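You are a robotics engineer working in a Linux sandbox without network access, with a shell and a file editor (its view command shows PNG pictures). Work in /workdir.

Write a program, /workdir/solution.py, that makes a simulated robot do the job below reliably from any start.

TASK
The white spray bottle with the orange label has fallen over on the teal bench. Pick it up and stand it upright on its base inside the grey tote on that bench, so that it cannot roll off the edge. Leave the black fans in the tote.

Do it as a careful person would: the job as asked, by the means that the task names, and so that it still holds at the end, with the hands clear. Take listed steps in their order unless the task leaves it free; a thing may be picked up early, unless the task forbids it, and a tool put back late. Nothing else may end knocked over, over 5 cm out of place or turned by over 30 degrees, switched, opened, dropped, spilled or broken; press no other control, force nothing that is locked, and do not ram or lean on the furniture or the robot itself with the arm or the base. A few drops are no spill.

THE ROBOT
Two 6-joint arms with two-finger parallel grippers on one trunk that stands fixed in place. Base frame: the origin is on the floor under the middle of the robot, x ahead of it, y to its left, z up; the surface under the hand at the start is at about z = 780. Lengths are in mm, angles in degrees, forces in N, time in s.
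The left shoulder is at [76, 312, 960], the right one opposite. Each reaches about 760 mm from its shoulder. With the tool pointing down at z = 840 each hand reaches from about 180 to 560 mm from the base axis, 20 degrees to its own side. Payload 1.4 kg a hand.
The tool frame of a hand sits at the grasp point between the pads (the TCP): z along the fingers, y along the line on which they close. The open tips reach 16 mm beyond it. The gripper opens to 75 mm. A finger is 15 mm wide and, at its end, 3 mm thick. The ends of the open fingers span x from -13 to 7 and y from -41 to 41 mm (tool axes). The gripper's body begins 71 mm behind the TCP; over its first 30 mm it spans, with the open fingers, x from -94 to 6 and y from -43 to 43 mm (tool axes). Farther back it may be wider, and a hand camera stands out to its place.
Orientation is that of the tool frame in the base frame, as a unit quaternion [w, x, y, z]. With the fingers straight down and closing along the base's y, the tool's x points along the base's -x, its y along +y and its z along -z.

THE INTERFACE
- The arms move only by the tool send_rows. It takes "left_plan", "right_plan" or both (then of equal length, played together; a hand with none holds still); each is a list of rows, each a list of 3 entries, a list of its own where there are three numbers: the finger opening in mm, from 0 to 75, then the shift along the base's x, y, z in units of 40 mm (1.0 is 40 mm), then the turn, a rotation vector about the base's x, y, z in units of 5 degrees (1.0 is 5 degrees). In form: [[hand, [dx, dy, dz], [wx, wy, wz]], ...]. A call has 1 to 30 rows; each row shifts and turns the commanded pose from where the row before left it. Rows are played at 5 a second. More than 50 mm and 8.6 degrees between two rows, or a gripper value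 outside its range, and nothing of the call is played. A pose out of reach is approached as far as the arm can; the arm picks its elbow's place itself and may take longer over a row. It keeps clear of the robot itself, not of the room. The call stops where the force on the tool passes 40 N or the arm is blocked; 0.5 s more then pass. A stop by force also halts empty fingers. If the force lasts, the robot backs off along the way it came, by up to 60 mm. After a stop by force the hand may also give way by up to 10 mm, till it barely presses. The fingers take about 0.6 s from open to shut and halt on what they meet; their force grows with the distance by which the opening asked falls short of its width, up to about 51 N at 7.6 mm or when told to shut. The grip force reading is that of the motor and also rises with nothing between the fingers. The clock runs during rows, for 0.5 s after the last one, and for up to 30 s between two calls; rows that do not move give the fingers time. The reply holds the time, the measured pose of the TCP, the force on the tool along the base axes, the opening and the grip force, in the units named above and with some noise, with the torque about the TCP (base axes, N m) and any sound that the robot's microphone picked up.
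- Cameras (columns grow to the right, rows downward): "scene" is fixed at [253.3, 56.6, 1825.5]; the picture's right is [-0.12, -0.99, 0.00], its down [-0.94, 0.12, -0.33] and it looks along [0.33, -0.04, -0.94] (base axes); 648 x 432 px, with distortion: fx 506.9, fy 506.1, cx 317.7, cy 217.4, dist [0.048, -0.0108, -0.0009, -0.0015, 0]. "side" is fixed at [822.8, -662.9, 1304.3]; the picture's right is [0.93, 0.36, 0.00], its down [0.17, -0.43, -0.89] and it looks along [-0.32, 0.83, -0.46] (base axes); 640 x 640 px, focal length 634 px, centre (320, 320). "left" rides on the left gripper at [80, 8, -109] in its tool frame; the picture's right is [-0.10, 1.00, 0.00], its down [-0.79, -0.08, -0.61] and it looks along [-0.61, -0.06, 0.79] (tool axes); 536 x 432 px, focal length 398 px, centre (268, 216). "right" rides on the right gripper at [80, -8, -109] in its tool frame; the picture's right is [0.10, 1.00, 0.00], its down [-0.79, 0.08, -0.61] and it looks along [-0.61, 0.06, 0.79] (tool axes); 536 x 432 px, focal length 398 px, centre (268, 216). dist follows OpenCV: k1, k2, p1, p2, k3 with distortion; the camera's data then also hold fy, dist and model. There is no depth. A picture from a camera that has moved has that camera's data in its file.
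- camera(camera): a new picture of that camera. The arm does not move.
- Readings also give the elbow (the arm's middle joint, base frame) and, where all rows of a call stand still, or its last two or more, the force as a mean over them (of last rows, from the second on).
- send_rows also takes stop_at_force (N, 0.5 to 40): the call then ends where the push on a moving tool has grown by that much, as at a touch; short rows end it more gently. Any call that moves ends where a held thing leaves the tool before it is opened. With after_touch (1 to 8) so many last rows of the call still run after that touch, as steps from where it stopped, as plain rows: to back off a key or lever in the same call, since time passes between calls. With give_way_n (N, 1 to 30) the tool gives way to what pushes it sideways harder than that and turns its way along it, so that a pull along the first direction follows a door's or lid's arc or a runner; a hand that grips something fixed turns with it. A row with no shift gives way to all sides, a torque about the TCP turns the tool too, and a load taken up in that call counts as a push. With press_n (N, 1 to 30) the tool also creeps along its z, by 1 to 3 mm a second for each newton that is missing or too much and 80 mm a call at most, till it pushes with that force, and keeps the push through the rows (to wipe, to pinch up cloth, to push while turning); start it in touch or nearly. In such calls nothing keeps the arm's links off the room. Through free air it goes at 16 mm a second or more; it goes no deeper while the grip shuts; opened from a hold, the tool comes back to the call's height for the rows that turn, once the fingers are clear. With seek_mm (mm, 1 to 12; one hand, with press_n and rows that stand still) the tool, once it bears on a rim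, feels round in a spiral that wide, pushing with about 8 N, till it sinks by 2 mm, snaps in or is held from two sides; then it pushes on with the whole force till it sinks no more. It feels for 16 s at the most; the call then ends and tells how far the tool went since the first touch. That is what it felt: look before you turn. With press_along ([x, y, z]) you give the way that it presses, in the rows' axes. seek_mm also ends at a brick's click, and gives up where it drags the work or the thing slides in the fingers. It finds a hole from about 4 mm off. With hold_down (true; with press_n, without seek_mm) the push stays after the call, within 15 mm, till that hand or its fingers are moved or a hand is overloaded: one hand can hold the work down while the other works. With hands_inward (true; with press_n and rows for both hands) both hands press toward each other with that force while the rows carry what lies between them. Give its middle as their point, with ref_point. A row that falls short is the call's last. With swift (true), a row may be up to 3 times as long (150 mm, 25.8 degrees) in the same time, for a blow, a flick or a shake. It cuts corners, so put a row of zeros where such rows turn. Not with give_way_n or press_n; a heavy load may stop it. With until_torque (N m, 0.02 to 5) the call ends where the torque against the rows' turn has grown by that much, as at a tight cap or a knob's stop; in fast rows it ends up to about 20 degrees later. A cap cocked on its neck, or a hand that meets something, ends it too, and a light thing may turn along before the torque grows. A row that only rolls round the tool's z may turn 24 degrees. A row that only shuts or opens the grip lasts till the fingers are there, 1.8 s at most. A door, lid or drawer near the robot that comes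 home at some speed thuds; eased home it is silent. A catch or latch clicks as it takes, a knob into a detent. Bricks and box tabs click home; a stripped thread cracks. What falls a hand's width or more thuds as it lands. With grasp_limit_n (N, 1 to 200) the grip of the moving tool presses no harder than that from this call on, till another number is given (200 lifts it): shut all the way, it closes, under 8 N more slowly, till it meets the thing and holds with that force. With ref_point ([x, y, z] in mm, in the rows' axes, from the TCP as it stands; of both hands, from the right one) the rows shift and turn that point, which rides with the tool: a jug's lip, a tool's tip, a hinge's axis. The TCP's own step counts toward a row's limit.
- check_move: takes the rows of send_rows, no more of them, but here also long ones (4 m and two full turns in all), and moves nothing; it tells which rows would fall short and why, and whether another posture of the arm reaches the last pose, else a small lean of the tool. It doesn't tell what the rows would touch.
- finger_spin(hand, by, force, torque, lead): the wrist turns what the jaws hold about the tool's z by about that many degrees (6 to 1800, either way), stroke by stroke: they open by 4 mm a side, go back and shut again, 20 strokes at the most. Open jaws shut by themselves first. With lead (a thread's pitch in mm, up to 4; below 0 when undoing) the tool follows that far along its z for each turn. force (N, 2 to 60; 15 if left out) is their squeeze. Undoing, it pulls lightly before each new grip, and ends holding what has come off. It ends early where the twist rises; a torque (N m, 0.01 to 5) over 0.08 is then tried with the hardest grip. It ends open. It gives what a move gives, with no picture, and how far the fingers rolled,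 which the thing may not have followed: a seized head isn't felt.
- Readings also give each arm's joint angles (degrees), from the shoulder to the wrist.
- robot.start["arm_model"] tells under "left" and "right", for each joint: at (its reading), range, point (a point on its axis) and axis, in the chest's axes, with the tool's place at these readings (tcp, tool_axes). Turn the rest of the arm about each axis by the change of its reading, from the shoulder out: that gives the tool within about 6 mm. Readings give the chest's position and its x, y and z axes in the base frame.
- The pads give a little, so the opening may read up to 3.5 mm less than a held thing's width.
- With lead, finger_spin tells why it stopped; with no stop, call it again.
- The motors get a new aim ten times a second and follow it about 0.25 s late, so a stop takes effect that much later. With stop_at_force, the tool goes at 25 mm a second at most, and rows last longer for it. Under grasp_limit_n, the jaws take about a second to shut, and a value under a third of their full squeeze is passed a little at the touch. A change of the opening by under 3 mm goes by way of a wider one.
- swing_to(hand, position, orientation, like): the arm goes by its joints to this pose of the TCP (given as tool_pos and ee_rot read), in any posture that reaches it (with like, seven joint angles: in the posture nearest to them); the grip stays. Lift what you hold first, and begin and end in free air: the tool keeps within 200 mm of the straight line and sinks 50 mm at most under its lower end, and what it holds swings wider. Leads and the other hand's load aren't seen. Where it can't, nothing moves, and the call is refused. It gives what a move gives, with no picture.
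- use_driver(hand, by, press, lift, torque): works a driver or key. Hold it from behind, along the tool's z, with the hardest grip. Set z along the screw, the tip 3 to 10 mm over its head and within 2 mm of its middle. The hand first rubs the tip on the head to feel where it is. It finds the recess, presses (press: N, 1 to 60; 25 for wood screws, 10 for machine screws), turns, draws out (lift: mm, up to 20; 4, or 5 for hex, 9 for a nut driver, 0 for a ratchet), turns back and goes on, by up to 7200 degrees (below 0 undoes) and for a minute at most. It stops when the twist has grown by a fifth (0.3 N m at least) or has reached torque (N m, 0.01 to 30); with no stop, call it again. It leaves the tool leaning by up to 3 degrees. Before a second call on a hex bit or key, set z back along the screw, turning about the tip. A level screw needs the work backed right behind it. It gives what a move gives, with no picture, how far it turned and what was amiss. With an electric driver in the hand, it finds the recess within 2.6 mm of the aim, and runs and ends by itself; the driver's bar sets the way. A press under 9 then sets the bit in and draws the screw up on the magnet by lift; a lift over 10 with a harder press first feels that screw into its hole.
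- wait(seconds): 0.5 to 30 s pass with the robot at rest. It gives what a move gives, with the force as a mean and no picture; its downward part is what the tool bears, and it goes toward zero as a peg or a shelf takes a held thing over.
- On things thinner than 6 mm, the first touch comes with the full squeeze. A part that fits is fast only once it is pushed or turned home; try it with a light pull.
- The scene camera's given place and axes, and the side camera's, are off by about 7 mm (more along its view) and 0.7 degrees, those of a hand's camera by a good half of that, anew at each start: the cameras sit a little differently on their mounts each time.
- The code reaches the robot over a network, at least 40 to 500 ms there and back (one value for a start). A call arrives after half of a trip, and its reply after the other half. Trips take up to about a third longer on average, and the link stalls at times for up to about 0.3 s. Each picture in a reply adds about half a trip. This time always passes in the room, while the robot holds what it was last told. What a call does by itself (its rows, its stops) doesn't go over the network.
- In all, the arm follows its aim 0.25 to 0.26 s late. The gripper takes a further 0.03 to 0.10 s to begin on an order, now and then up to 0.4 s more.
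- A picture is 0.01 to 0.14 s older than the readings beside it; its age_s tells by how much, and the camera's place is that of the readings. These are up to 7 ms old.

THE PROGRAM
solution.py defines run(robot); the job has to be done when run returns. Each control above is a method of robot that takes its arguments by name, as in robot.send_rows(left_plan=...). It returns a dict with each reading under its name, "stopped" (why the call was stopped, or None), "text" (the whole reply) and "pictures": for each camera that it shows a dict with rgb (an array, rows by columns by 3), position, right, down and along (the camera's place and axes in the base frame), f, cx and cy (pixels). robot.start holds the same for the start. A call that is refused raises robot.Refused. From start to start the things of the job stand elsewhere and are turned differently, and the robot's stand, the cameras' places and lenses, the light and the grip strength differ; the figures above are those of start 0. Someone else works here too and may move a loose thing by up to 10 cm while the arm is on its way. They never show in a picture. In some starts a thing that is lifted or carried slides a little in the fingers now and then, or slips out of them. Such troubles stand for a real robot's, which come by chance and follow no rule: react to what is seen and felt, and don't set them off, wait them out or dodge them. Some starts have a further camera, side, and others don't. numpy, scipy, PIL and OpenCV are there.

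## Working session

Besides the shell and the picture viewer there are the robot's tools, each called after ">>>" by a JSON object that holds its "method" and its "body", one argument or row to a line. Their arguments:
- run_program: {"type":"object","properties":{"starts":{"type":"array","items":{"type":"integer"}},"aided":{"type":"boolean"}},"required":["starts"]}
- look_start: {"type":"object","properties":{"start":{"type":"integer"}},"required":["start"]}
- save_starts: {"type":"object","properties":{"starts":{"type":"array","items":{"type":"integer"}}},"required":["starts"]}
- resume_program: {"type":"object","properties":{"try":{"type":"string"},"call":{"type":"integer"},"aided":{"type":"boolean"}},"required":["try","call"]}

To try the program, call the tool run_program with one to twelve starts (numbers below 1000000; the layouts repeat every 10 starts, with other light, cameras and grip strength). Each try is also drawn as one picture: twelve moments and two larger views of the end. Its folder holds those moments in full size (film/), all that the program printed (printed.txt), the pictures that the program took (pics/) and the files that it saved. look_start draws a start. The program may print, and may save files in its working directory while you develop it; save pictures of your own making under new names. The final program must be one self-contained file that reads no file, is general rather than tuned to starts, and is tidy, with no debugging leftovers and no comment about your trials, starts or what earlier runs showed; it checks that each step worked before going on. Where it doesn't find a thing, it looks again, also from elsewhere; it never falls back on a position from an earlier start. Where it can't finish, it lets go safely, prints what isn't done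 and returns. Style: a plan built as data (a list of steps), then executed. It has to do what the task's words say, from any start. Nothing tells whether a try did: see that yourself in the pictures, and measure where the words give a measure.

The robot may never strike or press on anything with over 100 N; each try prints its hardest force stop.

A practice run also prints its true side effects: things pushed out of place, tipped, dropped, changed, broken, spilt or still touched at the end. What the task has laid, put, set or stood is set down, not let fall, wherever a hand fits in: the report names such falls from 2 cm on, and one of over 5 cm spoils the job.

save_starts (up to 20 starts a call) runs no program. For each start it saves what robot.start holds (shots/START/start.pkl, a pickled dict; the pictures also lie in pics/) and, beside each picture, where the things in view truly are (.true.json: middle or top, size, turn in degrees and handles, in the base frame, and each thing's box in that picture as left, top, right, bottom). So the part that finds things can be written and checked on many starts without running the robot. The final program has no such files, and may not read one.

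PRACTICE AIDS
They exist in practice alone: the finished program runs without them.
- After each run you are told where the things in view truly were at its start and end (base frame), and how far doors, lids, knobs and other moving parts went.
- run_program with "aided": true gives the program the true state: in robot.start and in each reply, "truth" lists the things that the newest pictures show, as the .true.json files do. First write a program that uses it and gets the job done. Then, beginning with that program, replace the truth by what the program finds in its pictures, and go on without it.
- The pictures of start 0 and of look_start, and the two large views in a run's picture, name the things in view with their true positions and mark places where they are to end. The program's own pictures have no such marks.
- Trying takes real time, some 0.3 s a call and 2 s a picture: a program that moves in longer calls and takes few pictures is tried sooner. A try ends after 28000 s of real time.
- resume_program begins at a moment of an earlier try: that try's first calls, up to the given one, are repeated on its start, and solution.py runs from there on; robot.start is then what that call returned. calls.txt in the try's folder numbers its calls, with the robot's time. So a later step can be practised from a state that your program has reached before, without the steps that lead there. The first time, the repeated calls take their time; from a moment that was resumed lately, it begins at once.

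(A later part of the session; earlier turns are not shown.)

```bash
cd /workdir; cat src/50_planning.py src/60_arm.py
```

```text
# ------------------------------------------------------------------ planning

STANDOFF = 110.0  # how far from the grasp the hand's straight approach begins
ANGLES = np.arange(40, 321, 2.5)
MOST_SAG = 11.0  # joints that yield by much more than this in all end a move as blocked
TUCKED = (-10.0, 80.0, 70.0, 90.0, 0.0)  # all joints but the first, with the hand high and near


@dataclass(eq=False)
class Pinch:
    """A place for the pads. They close along the y of `seat`, a pose in the
    bottle's frame, and the hand can be set at any angle about that line:
    90 or 270 is square to the bottle, 180 from over its head."""
    seat: np.ndarray
    width: float
    opening: float
    pad: tuple  # where the seat lies in the tool frame
    force: float  # the squeeze under which the bottle still swivels between the pads
    cost: float

    def grasp(self, angle, back=0.0):
        """The tool's pose in the bottle's frame, at the grasp or some way back from it."""
        way = turn(Y, np.clip(angle, 90, 270))
        return self.seat @ way @ shift(z=-back) @ inv(way) @ turn(Y, angle) @ inv(shift(*self.pad))

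    def lookout(self, angle):
        """The tool's pose for the first look, from which its camera sees the seat."""
        short = np.clip(angle, 90, 270) - angle
        return self.grasp(angle + 0.45 * short) @ shift(z=-STANDOFF - 1.5 * np.abs(short))

    @cached_property
    def leeway(self):
        """For each of ANGLES, the room that the bottle leaves to the hand."""
        def gap(solids, spacing, backs, slips=(0,)):
            points = cloud(solids, spacing)
            return np.min([BOTTLE.distance(shift(z=slip), apply(self.grasp(ANGLES, back), points)).min(-1)
                           for back in backs for slip in slips], 0)

        body = gap(PALM[:1] + camera_solids(1) + camera_solids(-1), 12, (0, 40))
        fingers = gap(finger_solids(self.opening), 9, (0, 20, 45))
        pads = gap(finger_solids(self.width + 5), 6, (0,), (0, 4) if self.seat[2, 3] > 240 else (0,))
        return np.where((pads > 0) & (fingers > 0), np.minimum(body, fingers + 8), -np.inf)


def all_pinches():
    """The pads go on the head's flat sides, else round the neck or on the taper under it."""
    head = [Pinch(shift(-2, 0, z) @ turn(Z, azimuth), 24, OPEN, (-5, 0, 4), 20, cost)
            for z, cost in ((249, 0.0), (254, 0.1)) for azimuth in (0, 180)]
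    neck = [Pinch(shift(z=z) @ turn(Z, azimuth), width, opening, (0, 0, depth), 28, cost)
            for z, width, opening, depth, cost in (
                (192, 28, 54, 2, 0.6), (182, 33, 56, 7, 1.2), (172, 45, 60, 8, 1.6),
                (165, 52, 64, 8, 1.8), (158, 59, 70, 8, 2.0))
            for azimuth in range(0, 360, 15)]
    return head + neck


@dataclass
class Way:
    """A way to move the bottle: its poses, and the hand's angle on it at each."""
    cost: float = np.inf
    chain: Chain = None
    pinch: Pinch = None
    bottles: np.ndarray = None
    angles: np.ndarray = None


def risk(gap):
    """The cost of passing something this closely; the models are a little oversize."""
    return np.where(gap > -4, np.exp(-np.maximum(gap, -4) / 10), np.inf)


def reach_leeway(slack):
    return np.where(slack > 0, slack + 4, -np.inf)


def arm_leeway(chain, tools, gap, room):
    """For tool poses, the lesser of the arm's slack and its distance from the room."""
    q, slack = chain.solve(tools)
    leeway, reached = reach_leeway(slack), slack > 0
    leeway[reached] = np.minimum(leeway[reached], room.headroom(chain.points(q[reached], gap)).min(-1))
    return leeway


def load_leeway(chain, bottles, grasp):
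    """For poses of the hanging bottle, the lesser of the arm's slack and the strain it has to spare."""
    q, slack = chain.solve(bottles @ grasp)
    leeway, reached = reach_leeway(slack), slack > 0
    sag = WEIGHT * norm(chain.sag(q[reached], apply(inv(grasp), BALANCE)))
    leeway[reached] = np.minimum(leeway[reached], 20 * (MOST_SAG - sag))
    return leeway


def approach_leeway(chain, pinch, angles, bottle, room):
    """The same for the straight way of the open hand to or from a grasp."""
    grasps = [pinch.grasp(angles, back) for back in np.linspace(0, STANDOFF, 5)[:-1]] + [pinch.lookout(angles)]
    return arm_leeway(chain, bottle @ np.array(grasps), pinch.opening, room).min(0)


def stays_clear(bottles, room):
    """Whether the bottle's way keeps off the room, apart from where it began."""
    gaps = room.gap_to(bottles)
    return gaps.min() > min(gaps[0], 10) - 3


def tote_spots(room):
    """Upright poses on the tote's floor, and the cost of each."""
    x, y, yaw = box(*(np.arange(-r, r + 1, 8) for r in TOTE_INNER - 38), range(0, 360, 15)).T
    spots = room.tote @ shift(x, y, TOTE_FLOOR) @ turn(Z, yaw)
    gaps = room.distance(apply(spots, ring(12, 52.5, 29, SQUARENESS, 16))).min(-1)
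    return spots[gaps > 8], (3 * risk(gaps) + (x ** 2 + y ** 2) / 250 ** 2)[gaps > 8]


def bench_spots(room, view):
    """Upright poses in front of the robot where a picture shows the bench to be bare."""
    x, y, yaw = box((400, 480), (-140, 0, 140), (-30, 30)).T
    spots = shift(x, y, BENCH) @ turn(Z, yaw)
    round_it = np.vstack([ring(0, radius, radius) for radius in (25, 50, 75)])
    bare = sample(view.teal, view.project(apply(spots, round_it))).mean(-1) > 0.9
    return spots[bare & (room.gap_to(spots) > 30)]


def at_level(bottle, z):
    return shift(z=z - bottle[2, 3]) @ bottle


def hovering(chain, spots, level, lean):
    """The bottle over some spots, its head leaning toward the shoulder to spare the arm's reach."""
    heading = bearing(spots[:, :3, 3] - chain.foot)
    leaning = turn(Z, heading) @ turn(Y, -lean) @ turn(Z, bearing(spots[:, :3, 0]) - heading)
    return shift(spots[:, 0, 3], spots[:, 1, 3], level) @ leaning


def plan_carry(chain, pinch, angle, bottle, spots, costs, room):
    """The best way to one of some spots with a given grasp. The bottle's poses in it
    are four: at the start, lifted, over the spot and on it."""
    best, grasp = Way(), pinch.grasp(angle)
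    spin = np.abs(wrap(bearing(spots[:, :3, 0]) - bearing(bottle[:3, 0])))
    costs = costs + spin / 600 + norm(spots[:, :3, 3] - bottle[:3, 3]) / 3000
    reach = load_leeway(chain, spots, grasp)
    spots, costs, reach = spots[reach > 0], costs[reach > 0], reach[reach > 0]
    crossing = (room.in_tote(spots[:, :3, 3]) > 0) != (room.in_tote(bottle[:3, 3]) > 0)
    for level, lean, extra in ((TOTE_FLOOR + 45, 0, np.where(crossing, np.inf, 0)), (RIM + 40, 0, 0.02),
                               (RIM + 45, 7, 0.1), (RIM + 30, 11, 0.4)):
        overs, fixed = hovering(chain, spots, level, lean), costs + extra
        hopes = fixed + risk(np.minimum(reach, load_leeway(chain, overs, grasp)))
        for i in np.argsort(hopes)[:60:5]:
            if hopes[i] >= best.cost:
                break
            stations = np.array([bottle, at_level(bottle, level), overs[i], spots[i]])
            bottles = np.concatenate([bottle[None]] + [between(*leg, 6) for leg in itertools.pairwise(stations)])
            cost = fixed[i] + risk(min(arm_leeway(chain, bottles[1:] @ grasp, pinch.width, room).min(),
                                       load_leeway(chain, bottles, grasp).min(),
                                       approach_leeway(chain, pinch, angle, spots[i], room)))
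            if cost < best.cost and stays_clear(bottles, room):
                best = Way(cost, chain, pinch, stations, np.full(4, angle))
    return best


def plan_transfer(chains, pinches, bottle, spots, costs, room):
    """The best way to take the standing bottle to one of some spots."""
    options = [(pinch.cost + risk(leeway) + abs(angle - 110) / 400, pinch, angle)
               for pinch in pinches if pinch.width < 30
               for angle, leeway in zip(ANGLES[::4], pinch.leeway[::4])]
    best, least = Way(), costs.min(initial=np.inf)
    for (cost, pinch, angle), chain in itertools.product(sorted(options, key=lambda o: o[0]), chains):
        if cost + least >= best.cost:
            break
        cost += risk(approach_leeway(chain, pinch, angle, bottle, room))
        if cost + least < best.cost:
            way = plan_carry(chain, pinch, angle, bottle, spots, costs + cost, room)
            best = way if way.cost < best.cost else best
    return best


def raising(bottle, room, drag, spin, count=16):
    """The bottle's poses as it is tipped up about the edge of its base, drawn a
    little toward its head at first and swung round the vertical."""
    rim = apply(bottle, ring(0, 50, 27, SQUARENESS))
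    edge = rim[rim[:, 2] < rim[:, 2].min() + 2].mean(0)
    ahead = bottle[:2, 2] / max(norm(bottle[:2, 2]), 1e-6)
    parts = np.linspace(0, 1, count)
    bottles = np.array([shift(*ahead * drag * min(1, 2.5 * part))
                        @ turned(turned(bottle, righting(bottle) * part, edge), UP * spin * part, edge)
                        for part in parts])
    rise = room.floor_under(bottles[-1, :3, 3]) - BOTTLE.lowest(bottles)
    return shift(z=rise - rise[0] * (1 - parts)) @ bottles


def cheapest_columns(costs):
    """The cheapest way down a table's rows that drifts slowly across its columns."""
    jumps = np.abs(np.subtract.outer(*[np.arange(costs.shape[1])] * 2))
    toll = np.where(jumps <= 7, 0.0005 * jumps ** 2, np.inf)
    total, origins = costs[0], []
    for row in costs[1:]:
        origins.append((total + toll).argmin(1))
        total = (total + toll).min(1) + row
    columns = [total.argmin()]
    for origin in reversed(origins):
        columns.insert(0, origin[columns[0]])
    return total.min(), np.array(columns)


def plan_swivel(chain, pinch, bottles, room, limit):
    """The hand's best angle on the bottle at each of its poses, if that can cost under a limit."""
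    def table(leeway):
        costs = (risk(leeway) + risk(pinch.leeway)) / 8
        costs[0] += risk(pinch.leeway)
        return costs

    tools = bottles[:, None] @ pinch.grasp(ANGLES)
    leeway = reach_leeway(chain.solve(tools)[1])
    if cheapest_columns(table(leeway))[0] >= limit:
        return np.inf, None
    usable = np.isfinite(table(leeway))
    leeway[usable] = arm_leeway(chain, tools[usable], pinch.width, room)
    costs = table(leeway)
    for end in (0, -1):
        costs[end, usable[end]] += risk(approach_leeway(chain, pinch, ANGLES[usable[end]], bottles[end], room))
    cost, columns = cheapest_columns(costs)
    return cost, ANGLES[columns]


def plan_raise(chains, pinches, bottle, room):
    """The best way to stand a lying or leaning bottle up about where it is."""
    level = [pinch for pinch in pinches if abs((bottle @ pinch.seat)[2, 1]) < 0.27]
    options = []
    for drag, spin in itertools.product((0, 35, 70, 105), range(-120, 121, 30)):
        bottles = raising(bottle, room, drag, spin)
        if stays_clear(bottles, room):
            cost = drag / 400 + abs(spin) / 100 + 2 * risk(room.gap_to(bottles[-1]) / 1.5)
            options += [(cost + pinch.cost + abs((bottle @ pinch.seat)[2, 1]), pinch, bottles) for pinch in level]
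    best = Way()
    for (cost, pinch, bottles), chain in itertools.product(sorted(options, key=lambda o: o[0]), chains):
        if cost >= best.cost:
            break
        rest, angles = plan_swivel(chain, pinch, bottles, room, best.cost - cost)
        if cost + rest < best.cost:
            best = Way(cost + rest, chain, pinch, bottles, angles)
    return best


def plan_travel(chain, start, goal, gap, distance):
    """The roomiest of a few ways between two postures, as joint angles."""
    def vias(q):
        higher, slack = chain.solve(shift(z=120) @ chain.tool(q))
        tucked = np.array([q[0], *TUCKED])
        return [[], [tucked]] + ([[higher], [higher, tucked]] if slack > 5 else [])

    def cost(way):
        legs = [np.linspace(a, b, int(np.abs(b - a).max() / 3) + 2) for a, b in itertools.pairwise(way)]
        gaps = distance(chain.points(np.concatenate(legs), gap)).min(-1)
        return np.sum(np.exp(-gaps / 20) + 0.004 + 100 * (gaps < min(gaps[0], gaps[-1], 20) - 3))

    return min((np.array([start, *first, *last[::-1], goal])
                for first, last in itertools.product(vias(start), vias(goal))), key=cost)


# --------------------------------------------------------------- arm control

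BRISK, GENTLE, SLOW = (32.0, 6.0), (17.0, 3.0), (9.0, 2.0)  # top speeds, mm and degrees a row
MOST_ROWS = 30
EASING = (0.0, 0.0, 0.35, 0.7, 1.0)
FULL_GRIP = 200.0


class Setback(Exception):
    """A step did not work, so the job has to be looked at afresh."""


def strides(poses):
    """The shifts and rotation vectors from each pose to the next."""
    return np.diff(poses[:, :3, 3], axis=0), rotvec(poses[1:] @ inv(poses[:-1]))


class Arm:
    """Moves one arm, making up for its joints' friction and for how they yield to a load."""

    def __init__(self, robot, hand):
        self.robot, self.hand, self.chain = robot, hand, Chain(hand, robot.start)
        self.readings = robot.start
        self.opening = OPEN
        self.load_place = np.zeros(3)
        self.skew = np.zeros(6)  # how far the joints are seen to be from their readings
        self.yielded = np.zeros(6)  # how far the load holds them off their aims
        self.play = np.zeros(6)  # how far friction holds them back
        self.trail = [(self.q, 0.0)]  # postures and loads since the fingers last moved

    @property
    def read_pose(self):
        w, *xyz = self.readings[f"{self.hand}_ee_rot"]
        pose = shift(*self.readings[f"{self.hand}_tool_pos"])
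        pose[:3, :3] = Rotation.from_quat([*xyz, w]).as_matrix()
        return pose

    @property
    def q(self):
        return self.chain.solve(self.read_pose)[0] + self.skew

    @property
    def tool(self):
        return self.chain.tool(self.q)

    def align(self, error):
        """Takes the wrist to be turned by this rotation vector from what was believed."""
        rates = rotvec(self.chain.tool(self.q + np.eye(6)[3:]) @ inv(self.tool))
        self.skew[3:] += np.linalg.solve(rates @ rates.T + 0.01 * np.eye(3), rates @ error)
        self.skew = np.clip(self.skew, -9, 9)

    @property
    def gap(self):
        return self.readings[f"{self.hand}_finger_gap"]

    @property
    def holds(self):
        return self.opening == 0 and self.gap > 8

    def send(self, shifts, turns, **options):
        rows = [[self.opening, (a / 40).tolist(), (b / 5).tolist()] for a, b in zip(shifts, turns)]
        try:
            self.readings = self.robot.send_rows(**{f"{self.hand}_plan": rows}, **options)
        except self.robot.Refused as refusal:
            raise Setback(f"the move was refused: {refusal}") from refusal
        if self.readings["stopped"]:
            raise Setback(f"the move was stopped: {self.readings['stopped']}")
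        if self.opening == 0 and not self.holds:
            raise Setback("there is nothing between the fingers")

    def fingers(self, opening, force=FULL_GRIP):
        self.opening, self.yielded = float(opening), np.zeros(6)
        self.trail = [(self.q, 0.0)]
        self.send(*np.zeros((2, 4, 3)), grasp_limit_n=force)
        if opening and abs(self.gap - opening) > 6:
            raise Setback("the fingers did not open")

    def glide(self, path, yields, weights):
        """One call, with a posture, its yield and its load for the start and for each row."""
        path = path + np.linspace(self.q - path[0], 0, len(path))
        plays = [self.play]
        for step in np.diff(path, axis=0):
            plays.append(np.clip(plays[-1] + np.clip(5 * step, -FRICTION, FRICTION), -FRICTION, FRICTION))
        aims, play = path + plays - yields, plays[-1]
        if weights[-1] > 0.85 * WEIGHT:  # leaves part of the load to the friction, which moves nothing
            play = np.where(np.abs(yields[-1]) > FRICTION, FRICTION * np.sign(yields[-1]), play)
            aims = np.vstack([aims, aims[-1] + np.outer(EASING, play - plays[-1])])
        try:
            self.send(*strides(self.chain.tool(np.clip(aims - self.skew, self.chain.low, self.chain.high))))
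            self.play = np.clip(play + path[-1] - self.q, -FRICTION, FRICTION)
        finally:
            reached = norm(path - self.q).argmin() if self.readings["stopped"] else len(path) - 1
            self.yielded = yields[reached] * self.holds
            self.trail += list(zip(path, weights))[1:reached + 1]

    def follow(self, path, pace, weights=0.0):
        """Goes through some postures, easing in and out; weights: the load at each."""
        weights = np.broadcast_to(weights, len(path))
        yields = np.vstack([self.yielded, weights[:, None] * self.chain.sag(path, self.load_place)])
        path, weights = np.vstack([self.q, path]), np.array([self.trail[-1][1], *weights])
        fine = np.linspace(0, len(path) - 1, 40 * len(path))
        shifts, turns = strides(self.chain.tool(resampled(path - yields, fine)))
        effort = np.cumsum([0, *np.maximum(norm(shifts) / pace[0], norm(turns) / pace[1]) + 1e-6])
        calls = int(1.6 * effort[-1] / (MOST_ROWS - len(EASING) - 2)) + 1
        ease = (1 - np.cos(np.linspace(0, np.pi, int(1.6 * effort[-1] / calls) + 4))) / 2
        for call in range(calls):
            rows = np.interp((call + ease) * effort[-1] / calls, effort, fine)
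            self.glide(*(resampled(table, rows) for table in (path, yields, weights)))

    def through(self, tools, pace, weights=0.0):
        """Goes through some tool poses, or as near as the arm gets."""
        path, slack = self.chain.solve(tools)
        if slack.min() < -15:
            raise Setback("the way is out of the arm's reach")
        self.follow(path, pace, weights)

    def settle(self, goal, within, weight=0.0):
        """Works off what the tool lags behind a pose, till that is within some mm."""
        for _ in range(2):
            (miss,), (twist,) = strides(np.array([self.tool, self.chain.tool(self.chain.solve(goal)[0])]))
            if max(norm(miss), 2 * norm(twist)) > within:
                self.through(goal[None], SLOW, weight)
```

```bash
cd /workdir; cat src/70_job.py; cat dev/hook.py; cat dev/t7.py; cat dev/lib.py
```

```text
# ------------------------------------------------------------------- the job

ROUNDS = 9
UPRIGHT = 7.0  # the bottle counts as standing up to this tilt
RELAY_COST = 2.0  # for standing the bottle on the bench on its way, to take it anew
PARKED = (-35.0, *TUCKED)
LOOKOUTS = [  # the posture of both arms, and whether their cameras look as well
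    (PARKED, False), ((-75.0, *TUCKED), False),
    ((10.0, -25.0, 85.0, 85.0, 90.0, 0.0), True), ((-25.0, -25.0, 85.0, 85.0, 90.0, 0.0), True)]


def settled(view, bottle, room):
    """A bottle at rest, moved along the line of sight onto what it rests on,
    and put exactly upright if it nearly is."""
    floor = room.floor_under(bottle[:3, 3])
    if abs(BOTTLE.lowest(bottle) - floor) < 40:
        bottle = fit_bottle([view], bottle, floor=floor, first=6)[0]
    if tilt(bottle) < UPRIGHT and abs(bottle[2, 3] - floor) < 40:
        bottle = at_level(turned(bottle, righting(bottle), apply(bottle, MIDDLE)), floor)
    return bottle


class Job:
    """What is known of the bottle and the tote, and the steps that act on it."""

    def __init__(self, robot):
        self.robot = robot
        self.arms = {hand: Arm(robot, hand) for hand in SIDES}
        self.fixed = [camera for camera in ("scene", "side") if camera in robot.start["pictures"]]
        self.offsets = {}  # how far each fixed camera is seen to be from its given place
        self.pinches = all_pinches()
        self.room = self.bottle = None
        self.overview = None  # the camera in which the tote was found
        self.bare_spots = self.relays = None  # places on the bench; those in use, with their costs
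        self.way = self.arm = self.angle = None  # the move in progress, its arm, its angle on the bottle

    # --- looking

    def view(self, camera):
        picture = self.robot.camera(camera=camera)["pictures"][camera]
        if camera in self.fixed:
            correction = shift(*self.offsets[camera])
            blockers = [solid for arm in self.arms.values() for solid in arm.chain.solids(arm.q, arm.gap)]
        else:
            arm = self.arms[camera]
            correction = arm.tool @ inv(arm.read_pose)
            blockers = [apply(arm.tool, solid) for solid in finger_solids(arm.gap)]
        return View(picture, correction, blockers)

    def look_for_both(self, cameras):
        """Finds the tote and the bottle anew; tells whether both were seen."""
        self.offsets = {camera: np.zeros(3) for camera in self.fixed}
        room = bottle = None
        for camera in cameras:
            view = self.view(camera)
            tote = None if room else find_tote(view, tote_guesses(view))
            if tote is not None:
                self.overview, room = camera, Room(tote, [])
            view.block(room.walls() if room else [])
            if bottle is None:
                bottle, witness = find_bottle(view), view
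            if tote is not None:
                room.fans, self.bare_spots = find_fans(view, room, bottle), bench_spots(room, view)
            if room and bottle is not None:
                self.room, self.bottle = room, settled(witness, bottle, room)
                return True
        self.room, self.bottle = room or self.room, bottle
        return False

    def survey(self):
        if self.room is None:
            self.look_for_both(self.fixed)
        for posture, with_hands in LOOKOUTS:
            for arm in self.arms.values():
                self.travel(arm, np.array(posture))
            if self.look_for_both([*self.fixed, *(self.arms if with_hands else ())]):
                return
        raise Setback("the bottle and the tote were not both found")

    @property
    def seat(self):
        return self.way.pinch.seat[:3, 3]

    def sight(self, span, loose):
        """The bottle's pose as the working hand's camera shows it."""
        bottle, share = refind_bottle(self.view(self.arm.hand), self.bottle, self.seat, span, loose)
        if share < 0.35:
            raise Setback("the hand's camera does not show the bottle where it should be")
        return bottle

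    def align_hand(self, seen, actual):
        """Learns the wrist's skew from how the bottle, truly turned like `actual`, appears to the
        hand's camera. Places the bottle by that, and tells how far its seat then is from `actual`."""
        tool = self.arm.tool
        self.arm.align(rotvec(actual @ inv(seen)))
        self.bottle = self.arm.tool @ inv(tool) @ seen
        return apply(self.bottle, self.seat) - apply(actual, self.seat)

    def move_camera(self, camera, step):
        """Takes a camera to be off by this much more, and with it what it has shown."""
        if camera in self.fixed:
            self.offsets[camera] = self.offsets[camera] + step
        if camera == self.overview:
            self.room = Room(shift(*step[:2]) @ self.room.tote, self.room.fans + step[:2])

    def track_tote(self, view):
        """Follows the tote and the fans to where a new picture shows them."""
        view.blockers += [apply(self.bottle, solid) for solid in BOTTLE.solids]
        tote = find_tote(view, [self.room.tote])
        tote = find_tote(view, tote_guesses(view)) if tote is None else tote
        if tote is None:
            return
        known = np.column_stack([self.room.fans, np.zeros(len(self.room.fans))])
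        self.room = Room(tote, apply(tote @ inv(self.room.tote), known)[:, :2])
        for fan in find_fans(view, self.room, None, least=0.35):
            if norm(self.room.fans - fan).min(initial=np.inf) > 20:
                self.room.fans = np.vstack([self.room.fans, fan])

    def observe(self):
        """Measures the held bottle's tilt, and the tote's place beside it, from outside."""
        views = [self.view(camera) for camera in self.fixed]
        for view in views:
            view.block(self.room.walls())
        bottle, drifts = fit_bottle(views, self.bottle, self.seat, loose=(1, 4), drift=10, first=16)
        sure = [agreement(view, shift(*-drift) @ bottle) > 0.5 for view, drift in zip(views, drifts)]
        step = self.align_hand(self.bottle, bottle) if any(sure) else np.zeros(3)
        for camera, view, drift in zip(self.fixed, views, drifts * np.array(sure)[:, None] + step):
            self.move_camera(camera, drift)
            if camera == self.overview:
                view.eye = view.eye + drift
                self.track_tote(view)

    def check_unmoved(self):
        if self.overview not in self.fixed:
            return
        view, tote = self.view(self.overview), self.room.tote
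        view.block(self.room.walls())
        if len(outline(view, self.bottle)[0]) > 60:
            bottle = fit_bottle([view], self.bottle, loose=(6, 3), first=8)[0]
            if agreement(view, bottle) < 0.4:
                raise Setback("the bottle is no longer where it was")
        self.track_tote(view)
        if norm((self.room.tote - tote)[:2, 3]) > 15:
            raise Setback("the tote is no longer where it was")

    # --- moving the empty hand

    def distance(self, points):
        """How far points are from everything; what is not yet found may stand anywhere."""
        if self.room is None or self.bottle is None:
            return points[..., 2] - BENCH - 270
        return np.minimum(self.room.headroom(points), BOTTLE.distance(self.bottle, points))

    def travel(self, arm, posture):
        if np.abs(arm.q - posture).max() > 4:
            arm.follow(plan_travel(arm.chain, arm.q, posture, arm.opening, self.distance)[1:], BRISK)
        if np.abs(arm.q - posture).max() > 8:
            raise Setback(f"the {arm.hand} arm did not get where it was sent")

    def go_near(self):
        """Takes the open hand to where it first looks at the bottle."""
        self.arm.fingers(self.way.pinch.opening)
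        self.travel(self.arm, self.arm.chain.solve(self.bottle @ self.way.pinch.lookout(self.angle))[0])

    def grasp_poses(self, *backs):
        return self.bottle @ np.array([self.way.pinch.grasp(self.angle, back) for back in backs])

    def locate(self, span, loose):
        """Places the untouched bottle, and the room with it, by the hand's camera."""
        step = self.align_hand(self.sight(span, loose), self.bottle)
        if norm(step) > span + 12:
            raise Setback("the bottle has moved")
        for camera in {self.overview, *self.fixed}:
            self.move_camera(camera, step)

    def close_in(self):
        """Brings the pads to their seat in stages, guided by the hand's camera."""
        self.locate(40, 5)
        self.arm.through(self.grasp_poses(80, 65, 50), GENTLE)
        self.locate(12, 3)
        self.arm.through(self.grasp_poses(40, 20, 0), GENTLE)
        for tolerance in (2.5, 4, 7):
            self.locate(8, 3)
            goal, = self.grasp_poses(0)
            if norm((goal - self.arm.tool)[:3, 3]) < tolerance:
                return
            self.arm.settle(goal, 2)
        raise Setback("the pads do not get to their seat")

    def withdraw(self):
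        """Takes the open hand back from the bottle, and upward where that has more room."""
        tool, pinch = self.arm.tool, self.way.pinch
        bottle = tool @ inv(pinch.grasp(self.angle))
        ways = [between(tool, shift(z=rise) @ bottle @ pinch.grasp(self.angle, STANDOFF), 8)
                for rise in (25, 0, 60, 120)]

        def cost(way):
            beside = BOTTLE.distance(bottle, self.arm.chain.points(self.arm.chain.solve(way)[0], self.arm.opening))
            leeway = arm_leeway(self.arm.chain, way, self.arm.opening, self.room)
            return np.minimum(risk(leeway), 5).sum() + np.minimum(risk(beside.min(-1) + 8), 5).sum()

        self.arm.through(ways[np.argmin([cost(way) + i / 4 for i, way in enumerate(ways)])], GENTLE)

    # --- moving the bottle

    def pinch(self, force):
        self.arm.fingers(0, force)
        if not self.way.pinch.width * 0.6 < self.arm.gap < self.way.pinch.width + 7:
            raise Setback(f"the fingers shut on {self.arm.gap:.0f} mm, not on their seat")
        self.bottle = self.sight(8, 3)

    def move_bottle(self, goals, pace, weights, within=np.inf):
        """Moves the held bottle through some poses, and sees how it then sits in the fingers."""
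        grasp = inv(self.bottle) @ self.arm.tool
        self.arm.load_place = apply(inv(grasp), BALANCE)
        try:
            self.arm.through(goals @ grasp, pace, weights)
            self.arm.settle(goals[-1] @ grasp, within, np.ravel(weights)[-1])
        finally:
            self.bottle = self.arm.tool @ inv(grasp)
        self.bottle = self.sight(10, 3)

    def bring(self, goal, within):
        self.move_bottle(between(self.bottle, goal, 8), GENTLE, WEIGHT, within)

    def lift(self):
        """Takes the bottle's weight on the spot, and then lifts it to the carrying level."""
        start = self.bottle
        self.move_bottle(np.array([start, shift(z=25) @ start]), GENTLE, [0.8 * WEIGHT, WEIGHT], within=10)
        self.bring(at_level(start, self.way.bottles[1][2, 3]), within=10)
        self.observe()

    def spots(self):
        """Where the bottle may be stood next, and the cost of each place."""
        return [np.concatenate(pair) for pair in zip(tote_spots(self.room), self.relays)]

    def choose_spot(self):
        """Plans the rest of the way anew from what is known by now."""
        way = plan_carry(self.arm.chain, self.way.pinch, self.angle, self.bottle, *self.spots(), self.room)
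        if way.chain is None:
            raise Setback("no free spot can be reached with this grasp")
        self.way = way
        if abs(way.bottles[1][2, 3] - self.bottle[2, 3]) > 20:
            self.bring(way.bottles[1], within=10)

    def carry_over(self):
        """Brings the bottle over its spot, following the tote if that is seen elsewhere."""
        for _ in range(5):
            tote = self.room.tote
            self.bring(self.way.bottles[2], within=6)
            self.observe()
            self.way.bottles[2:] = over, spot = self.room.tote @ inv(tote) @ self.way.bottles[2:]
            if norm((self.room.tote - tote)[:2, 3]) > 25 or self.room.gap_to(spot) < 5:
                self.choose_spot()
            elif norm((over - self.bottle)[:2, 3]) < 8:
                return
        raise Setback("the bottle does not come to hang over its spot")

    def lower(self):
        """Lowers the bottle till it is just over its spot, and then hands its weight to the floor."""
        spot = self.way.bottles[3]
        self.bring(shift(z=32) @ spot, within=5)
        self.move_bottle(shift(z=[-2, -2]) @ spot, SLOW, [WEIGHT, 0])

    def tip_up(self):
        """Raises the bottle's head while its base stays down and it swivels between the pads."""
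        pinch, planned = self.way.pinch, self.way.bottles
        bottles = shift(*apply(self.bottle, self.seat) - apply(planned[0], self.seat)) @ planned
        parts = np.linspace(0, 1, len(bottles))
        weights = WEIGHT * BALANCE[2] / self.seat[2] * np.clip(1.5 - 2 * parts, 0, 1)
        self.arm.load_place = np.array(pinch.pad)
        self.arm.through((bottles @ pinch.grasp(self.way.angles))[1:], GENTLE, weights[1:])
        self.angle = self.way.angles[-1]
        self.bottle = self.arm.tool @ inv(pinch.grasp(self.angle))
        self.bottle = self.sight(20, 8)

    def steady(self):
        """Makes sure that the held bottle is upright, moving its head over its base if not. The arm
        bears no load by now and is too soft to hold one up, so the base rests on something."""
        for tolerance in (3, 3, 4, UPRIGHT):
            self.observe()
            base = self.bottle[:3, 3]
            if BOTTLE.lowest(self.bottle) > self.room.floor_under(base) + 35:
                raise Setback("the bottle has come to rest on something else")
            if tilt(self.bottle) < tolerance:
                return
            self.move_bottle(between(self.bottle, turned(self.bottle, righting(self.bottle), base), 4), SLOW, 0.0)
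        raise Setback("the bottle does not come to stand on its base")

    def release(self):
        self.arm.fingers(self.way.pinch.opening)

    # --- ending a move that went wrong

    def put_back(self):
        """Takes a bottle that is still held, and does not stand, back the way it came."""
        path, weights = map(np.array, zip(*self.arm.trail[::-1]))
        base = self.bottle[:3, 3]
        stands = weights[0] == 0 and tilt(self.bottle) < UPRIGHT and base[2] < self.room.floor_under(base) + 35
        if self.arm.holds and not stands:
            self.arm.follow(path, GENTLE, weights)
            self.angle = self.way.angles[0]
        if self.arm.holds:
            self.bottle = self.arm.tool @ inv(self.way.pinch.grasp(self.angle))

    def put_down(self):
        """Lowers a bottle that still hangs in the fingers onto whatever is under it."""
        if self.arm.holds and self.arm.trail[-1][1] > 0:
            bottle = self.arm.tool @ inv(self.way.pinch.grasp(self.angle))
            goal = shift(z=BENCH - BOTTLE.lowest(bottle)) @ self.arm.tool
            self.arm.through(np.array([goal, goal]), SLOW, [self.arm.trail[-1][1], 0])

    def back_off(self):
        self.way.pinch.cost += 0.25
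        near = self.arm.opening == 0 or norm(apply(self.bottle, self.seat) - self.arm.tool[:3, 3]) < 90
        for action in [self.put_back, self.put_down, self.release, self.withdraw] * bool(near):
            try:
                action()
            except Setback as setback:
                print(f"While backing off: {setback}")

    # --- the plan

    def is_done(self):
        return (tilt(self.bottle) < UPRIGHT and self.room.in_tote(self.bottle[:3, 3]) > 15
                and self.room.gap_to(self.bottle) > -10)

    def choose_way(self):
        """A bottle that does not stand is stood up first. One that stands goes to the tote,
        or to a place on the bench from which that is much easier."""
        chains = [arm.chain for arm in self.arms.values()]
        if tilt(self.bottle) > UPRIGHT:
            return plan_raise(chains, self.pinches, self.bottle, self.room)
        self.relays = self.bare_spots[:0], np.zeros(0)
        way = plan_transfer(chains, self.pinches, self.bottle, *self.spots(), self.room)
        if way.cost > 1.5 + RELAY_COST:
            onward = [plan_transfer(chains, self.pinches, spot, *self.spots(), self.room).cost
                      for spot in self.bare_spots]
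            self.relays = self.bare_spots, RELAY_COST + np.array(onward)
            way = plan_transfer(chains, self.pinches, self.bottle, *self.spots(), self.room)
        return way

    def plan(self):
        """The next move, as a list of steps: what each does, its method and its arguments."""
        self.way = self.choose_way()
        if self.way.chain is None:
            raise Setback("no arm has a clear way to move the bottle")
        self.arm, self.angle = self.arms[self.way.chain.hand], self.way.angles[0]
        approach = [("go near the bottle", self.go_near),
                    ("check that nothing has moved", self.check_unmoved),
                    ("close in on the bottle", self.close_in)]
        stand_up = [("pinch it lightly", self.pinch, self.way.pinch.force),
                    ("tip it up", self.tip_up)]
        carry = [("pinch it firmly", self.pinch, FULL_GRIP),
                 ("lift it", self.lift),
                 ("choose its spot", self.choose_spot),
                 ("carry it over the spot", self.carry_over),
                 ("lower it", self.lower)]
        leave = [("check that it stands", self.steady),
                 ("let go of it", self.release),
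                 ("take the hand away", self.withdraw)]
        return approach + (stand_up if tilt(self.bottle) > UPRIGHT else carry) + leave


def run(robot):
    job = Job(robot)
    for rounds_left in reversed(range(ROUNDS)):
        job.arm = None
        try:
            job.survey()
            if job.is_done():
                print("Done: the bottle stands upright in the tote.")
                return
            for what, action, *arguments in job.plan() if rounds_left else []:
                print(f"Step: {what}")
                action(*arguments)
        except Setback as setback:
            print(f"Setback: {setback}")
            if job.arm:
                job.back_off()
    print("Not done: the bottle was not seen to stand upright in the tote.")

# ======== DEV HOOK ========
import pickle,time as _time
np.set_printoptions(suppress=True,linewidth=220,precision=1)
import builtins
_LINES=[]
def print(*a):
    line=' '.join(map(str,a));_LINES.append(line)
    if line.startswith(('Setback','Done','Not','While')): builtins.print(line[:200])
LOG=[];MOVES=[];TRUTH_STEPS=True
def _truthT(T):
    b=[t for t in T if t['name']=='spray bottle'];t=[t for t in T if 'trigger' in t['name']]
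    if not b: return None
    c=np.array(b[0]['centre'])
    if not t: return c
    t=t[0];y=-np.array(t['axis']);y/=norm(y)
    v=np.array(t['pivot'])-c;v-=y*(v@y);v/=norm(v)
    a=np.arctan2(32,113);z=v*np.cos(a)+np.cross(y,v)*np.sin(a)
    B=np.eye(4);B[:3,:3]=np.column_stack([np.cross(y,z),y,z]);B[:3,3]=c-135*z+3.5*B[:3,0];return B
def _d(B): return 'None' if B is None else f"{B[:3,3].round()} up {(B[:3,2]*57.3).round()} yaw {bearing(B[:3,0]):.0f}"
class _Spy:
    def __init__(s,r): s._r=r;s.start=r.start;s.Refused=r.Refused;s.truth=None
    def __getattr__(s,k): return getattr(s._r,k)
    def camera(s,camera):
        r=s._r.camera(camera=camera);s.truth=r.get('truth');return r
def _cmp(j,B):
    T=_truthT(j.robot.truth or [])
    if T is None or B is None: return ''
    if T.ndim==1: return f" | mid err {(apply(B,[-3.5,0,135])-T).round()}"
    return f" | err head {(apply(B,[0,0,248])-apply(T,[0,0,248])).round()} base {(B-T)[:3,3].round()} rot {rotvec(B@inv(T))} true tilt {tilt(T):.1f}"
_view=Job.view
def view(j,camera):
    v=_view(j,camera)
    LOG.append(dict(camera=camera,picture=v.lens,eye=v.eye.copy(),axes=v.axes.copy(),blockers=list(v.blockers),guess=j.bottle,truth=j.robot.truth,step=j._step if hasattr(j,'_step') else '',
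        seat=j.way.pinch.seat[:3,3] if j.way and j.way.pinch else None,tool=j.arm.tool if j.arm else None,gap=j.arm.gap if j.arm else None,room=None if j.room is None else (j.room.tote,j.room.fans)))
    return v
Job.view=view
_refind=refind_bottle
def refind_bottle(v,g,anchor,span,loose):
    B,a=_refind(v,g,anchor,span,loose);LOG[-1].update(fit=B,share=a,span=span,loose=loose)
    H=inv(B)@JOB.arm.tool
    print(f"     sight a={a:.2f} moved {(apply(B,anchor)-apply(g,anchor))} {rotvec(B@inv(g))} tcp_b {H[:3,3]} z_b {(H[:3,2]*57.3)}{_cmp(JOB,B)}");return B,a
Job_init=Job.__init__
def init(j,r):
    global JOB;JOB=j;Job_init(j,r)
Job.__init__=init
def _wrap(name):
    f=getattr(Job,name)
    def g(j,*a,**k):
        t=_time.time()
        if name in STEPS: j._step=name
        out=f(j,*a,**k)
        if name=='look_for_both': print(f"   look {out} {j.overview} tote {None if j.room is None else (j.room.tote[:2,3].round(),round(float(bearing(j.room.tote[:3,0])),1),j.room.fans.round().tolist())} bottle {_d(j.bottle)}{_cmp(j,j.bottle)} {_time.time()-t:.0f}s")
        elif name=='observe':
            LOG[-1].update(fit=j.bottle)
            print(f"     observe {_d(j.bottle)} skew {j.arm.skew[3:]} offs {[o.round().tolist() for o in j.offsets.values()]} fans {len(j.room.fans)} tote {j.room.tote[:2,3].round()}{_cmp(j,j.bottle)}")
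        elif name in('plan','choose_spot'):
            w=j.way;print(f"   way {w.cost:.2f} {w.chain.hand} seat {w.pinch.seat[:3,3]} az {bearing(w.pinch.seat[:3,0]):.0f} ang {w.angles[0]}->{w.angles[-1]} end {_d(w.bottles[-1])} top {w.bottles[:,2,3].max():.0f} lean {tilt(w.bottles[-2]):.0f} {_time.time()-t:.0f}s")
        elif name=='close_in': print(f"     skew {j.arm.skew[3:]} offs {[o.round().tolist() for o in j.offsets.values()]} miss {(j.arm.tool-j.grasp_poses(0)[0])[:3,3]}")
        return out
    setattr(Job,name,g)
STEPS=['survey','go_near','check_unmoved','close_in','pinch','lift','carry_over','lower','tip_up','steady','release','withdraw']
for _n in ['look_for_both','observe','plan','choose_spot']+STEPS:
    if hasattr(Job,_n): _wrap(_n)
_follow=Arm.follow
def follow(a,path,pace,weights=0.0):
    try: _follow(a,path,pace,weights)
    finally:
        G=a.chain.tool(path[-1]);w=np.broadcast_to(weights,len(path))[-1]
        print(f"     move {a.hand[0]} t={a.readings['t']} n={len(path)} w={w:.1f} at {a.tool[:3,3].round()} err {(a.tool-G)[:3,3]} {rotvec(a.tool@inv(G))} dq {a.q-path[-1]} gap {a.gap}"+(f" lag {a.lag()} model {a.yielded[1:4]}" if w else ''))
Arm.follow=follow
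_send0=Arm.send
def send(a,shifts,turns,**k):
    if not hasattr(a,'cmd'): a.cmd=a.read_pose
    for s,t in zip(shifts,turns): a.cmd=shift(*s)@turned(a.cmd,t,a.cmd[:3,3])
    try: _send0(a,shifts,turns,**k)
    finally:
        if a.readings['stopped']: a.cmd=a.read_pose
Arm.send=send
Arm.lag=lambda a:(a.q-a.skew-a.chain.solve(a.cmd)[0])[1:4]
_fingers=Arm.fingers
def fingers(a,*p,**k):
    try: _fingers(a,*p,**k)
    finally: print(f"     fingers {p} gap {a.gap} force {a.readings[a.hand+'_grasp_force']} at {a.tool[:3,3].round()}")
Arm.fingers=fingers
_run=run
def run(robot):
    try: _run(_Spy(robot))
    finally:
        pickle.dump(LOG,open('log.pkl','wb'));open('dev.txt','w').write('\n'.join(_LINES)+'\n')
from lib import *
np.set_printoptions(suppress=True,linewidth=200,precision=2)
def ROOM(s):
    t=shift(*TOTE(s)[:2]);return Room(t,t[:2,3]+np.array([(70,-124),(56,1),(72,122)]))
def desc(w,room):
    if w.chain is None: return 'NONE'
    tools=w.bottles@w.pinch.grasp(w.angles);q,sl=w.chain.solve(tools)
    return f"cost {w.cost:.2f} {w.chain.hand} seat {w.pinch.seat[:3,3]} az {bearing(w.pinch.seat[:3,0]):.0f} ang {w.angles[0]}->{w.angles[-1]} pitch {180-tilt(tools[0]):.0f}->{180-tilt(tools[-1]):.0f} end {w.bottles[-1][:3,3].round()} yaw {bearing(w.bottles[-1][:3,0]):.0f} top {w.bottles[:,2,3].max():.0f} gap {room.gap_to(w.bottles[-1]):.0f} slack {sl.min():.0f} lee {arm_leeway(w.chain,tools,w.pinch.width,room).min():.0f} load {load_leeway(w.chain,w.bottles,w.pinch.grasp(w.angles[0])).round() if len(w.bottles)<8 else 0} lean {tilt(w.bottles[-2]):.0f} q5 {q[[0,-1],4].round()}"
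P=all_pinches()
if __name__=='__main__':
  for s in range(8):
    st=start(s);chains=[Chain(h,st) for h in SIDES];room=ROOM(s);B=TRUE(s);t=time.time()
    if tilt(B)>10:
        w=plan_raise(chains,P,B,room);print(s,'raise',desc(w,room),round(time.time()-t,1));t=time.time()
        if w.chain is None: continue
        print('   ',w.angles)
        B=w.bottles[-1]
    w=plan_transfer(chains,P,B,*tote_spots(room),room);print(s,'carry',desc(w,room),round(time.time()-t,1))
import sys,glob,time,os
sys.path.insert(0,'/workdir/dev')
from util import *
for f in sorted(glob.glob('/workdir/src/[1-8]*.py')): exec(compile(open(f).read(),f,'exec'))
def qof(st,h): return np.delete(st['arm_model'][h]['at'],2)
def blockers(st): return [s for h in SIDES for s in Chain(h,st).solids(qof(st,h),75)]
def TRUE(s):
    if s%10==7: return np.load('/workdir/dev/T7.npy')
    return truthT(things(s%10)+things(10+s%10))
def TOTE(s): return np.array([t for t in things(s%10) if 'top' in t][0]['top'])
def overlay(V,T,size=380):
    im=V.rgb.astype('u1');P,n,kind,_=outline(V,T);p=V.project(P);al=V.project(apply(T,BOTTLE.corners))
    lo=np.maximum(al.min(0)-8,0);hi=np.minimum(al.max(0)+8,im.shape[1::-1]);k=size/max(hi-lo);c=(lo+hi)/2
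    A=np.array([[k,0,size/2-k*c[0]],[0,k,size/2-k*c[1]]]);im=cv2.warpAffine(im,A,(size,size),flags=cv2.INTER_CUBIC)
    for q,kk in zip(p@A[:,:2].T+A[:,2],kind): cv2.circle(im,(int(round(q[0])),int(round(q[1]))),1,(255,0,0) if kk==WHITE else (0,0,255),-1)
    return im
ALL=sorted([int(os.path.basename(d)) for d in glob.glob('/workdir/shots/*')],key=lambda s:(s%10,s))
```

```bash
cd /workdir; ls runs; ls runs/011* | head -30; ls runs/012*/* | head -40; cat dev/x3.py; cd dev; python3 t7.py
```

```text
004_start0
005_start0
005_start6
006_start0
006_start10
006_start20
006_start30
007_start0
008_start5
008_start6
008_start7
009_start5
010_start5
011_start1
011_start5
011_start6
012_start10
012_start22
012_start5
runs/011_start1:
calls.txt
dev.txt
film
film.png
log.pkl
pics
printed.txt
solution.py

runs/011_start5:
calls.txt
dev.txt
film
film.png
log.pkl
pics
printed.txt
solution.py

runs/011_start6:
calls.txt
dev.txt
film
film.png
log.pkl
pics
printed.txt
solution.py
runs/012_start10/calls.txt
runs/012_start10/dev.txt
runs/012_start10/film.png
runs/012_start10/log.pkl
runs/012_start10/printed.txt
runs/012_start10/solution.py
runs/012_start22/calls.txt
runs/012_start22/dev.txt
runs/012_start22/film.png
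runs/012_start22/log.pkl
runs/012_start22/printed.txt
runs/012_start22/solution.py
runs/012_start5/calls.txt
runs/012_start5/dev.txt
runs/012_start5/film.png
runs/012_start5/log.pkl
runs/012_start5/printed.txt
runs/012_start5/solution.py

runs/012_start10/film:
00_0s.png
01_19s.png
02_38s.png
03_59s.png
04_76s.png
05_93s.png
06_110s.png
07_133s.png
08_157s.png
09_196s.png
10_230s.png
11_269s.png

runs/012_start10/pics:
000_left.json
000_left.png
000_right.json
000_right.png
000_scene.json
000_scene.png

def lift(j):
    a=j.arm;a.load_place=apply(inv(a.tool)@j.bottle,BALANCE);q0=a.q;T0=a.tool;B0=j.bottle
    print('DEV lag at grasp',a.lag(),a.hand)
    def at(dz,lean):
        T=shift(z=dz)@T0;return turned(T,-lean*np.cross(UP,T0[:3,2]),T[:3,3])
    a.through(np.array([T0,at(40,-3),at(80,-14)]),GENTLE,[6,8,8])
    def loop(i,step,n):
        out=[];qs=a.q
        for s in [1]*n+[-1]*2*n+[1]*2*n+[-1]*n:
            c=a.chain.solve(a.cmd)[0];d=np.eye(6)[i]*s*step
            a.send(*strides(a.chain.tool(np.array([c,c+d/2,c+d]))))
            out.append((s,(a.q-qs)[i],(a.q-a.skew-a.chain.solve(a.cmd)[0])[i]-8*a.chain.sag(a.q,a.load_place)[i]*a.holds))
        print('DEV joint',i,'model',8*a.chain.sag(a.q,a.load_place)*a.holds);print('DEV dir',np.array(out).T[0]);print('DEV pos',np.array(out).T[1]);print('DEV lag-model',np.array(out).T[2])
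    loop(3,1.0,4);loop(1,0.8,3);loop(2,0.8,3)
    a.through(np.array([at(40,-3),T0,T0]),GENTLE,[8,8,0])
    j.release();j.withdraw()
    loop(3,1.0,3)
    raise SystemExit
Job.lift=lift
0 carry cost 0.95 right seat [ -2.   0. 249.] az 0 ang 90.0->90.0 pitch 90->90 end [707. -58. 784.] yaw -15 top 945 gap 27 slack 20 lee 24 load [37. 37. 16. 32.] lean 7 q5 [145. 136.] 3.5
1 raise cost 0.67 left seat [ -2.   0. 249.] az 0 ang 257.5->132.5 pitch 13->48 end [453. 205. 780.] yaw -6 top 833 gap 74 slack 31 lee 25 load 0 lean 6 q5 [101.  98.] 0.7
    [257.5 252.5 242.5 230.  217.5 207.5 197.5 187.5 180.  172.5 165.  157.5 150.  145.  140.  132.5]
1 carry cost 0.94 left seat [ -2.   0. 249.] az 0 ang 100.0->100.0 pitch 80->80 end [682. 113. 784.] yaw 0 top 940 gap 30 slack 7 lee 11 load [14. 14. 11. 11.] lean 0 q5 [103. 112.] 2.3
2 carry cost 0.85 left seat [ -2.   0. 249.] az 0 ang 90.0->90.0 pitch 90->90 end [697. 112. 784.] yaw 30 top 945 gap 35 slack 19 lee 23 load [17. 16. 23. 33.] lean 7 q5 [118. 149.] 2.5
3 carry cost 1.15 left seat [ -2.   0. 249.] az 0 ang 100.0->100.0 pitch 80->80 end [674.  62. 784.] yaw 15 top 945 gap 27 slack 17 lee 21 load [13. 12. 21. 40.] lean 7 q5 [106. 136.] 2.3
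4 raise cost 0.66 left seat [ -2.   0. 249.] az 0 ang 257.5->132.5 pitch 13->48 end [465. 198. 780.] yaw -6 top 833 gap 62 slack 34 lee 28 load 0 lean 6 q5 [101.  98.] 0.5
    [257.5 250.  240.  230.  217.5 207.5 197.5 187.5 180.  172.5 165.  157.5 150.  145.  140.  132.5]
4 carry cost 0.85 left seat [ -2.   0. 249.] az 0 ang 110.0->110.0 pitch 70->70 end [682. 326. 784.] yaw 30 top 945 gap 35 slack 24 lee 28 load [27. 28. 14. 37.] lean 7 q5 [102. 123.] 1.5
5 carry cost 1.75 left seat [ -2.   0. 249.] az 0 ang 80.0->80.0 pitch 100->100 end [724.  12. 784.] yaw 15 top 945 gap 25 slack 0 lee 4 load [ 6.  4.  4. 12.] lean 7 q5 [111. 138.] 2.2
6 raise cost 0.62 left seat [ -2.   0. 249.] az 0 ang 257.5->132.5 pitch 13->48 end [510. 200. 780.] yaw -6 top 833 gap 67 slack 41 lee 28 load 0 lean 6 q5 [101.  97.] 0.6
    [257.5 247.5 237.5 227.5 217.5 207.5 197.5 187.5 180.  172.5 165.  157.5 150.  145.  140.  132.5]
6 carry cost 1.24 left seat [ -2.   0. 249.] az 0 ang 100.0->100.0 pitch 80->80 end [732. 239. 784.] yaw 30 top 945 gap 28 slack 6 lee 10 load [12. 11. 10. 36.] lean 7 q5 [100. 134.] 2.4
7 raise cost 5.34 left seat [  0.   0. 158.] az 90 ang 52.5->107.5 pitch 64->72 end [619. 168. 784.] yaw -86 top 809 gap 14 slack 5 lee 1 load 0 lean 4 q5 [105. 113.] 3.7
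    [ 52.5  57.5  62.5  70.   75.   82.5  87.5  92.5  97.5 102.5 105.  107.5 107.5 107.5 107.5 107.5]
7 carry NONE 0.3
```

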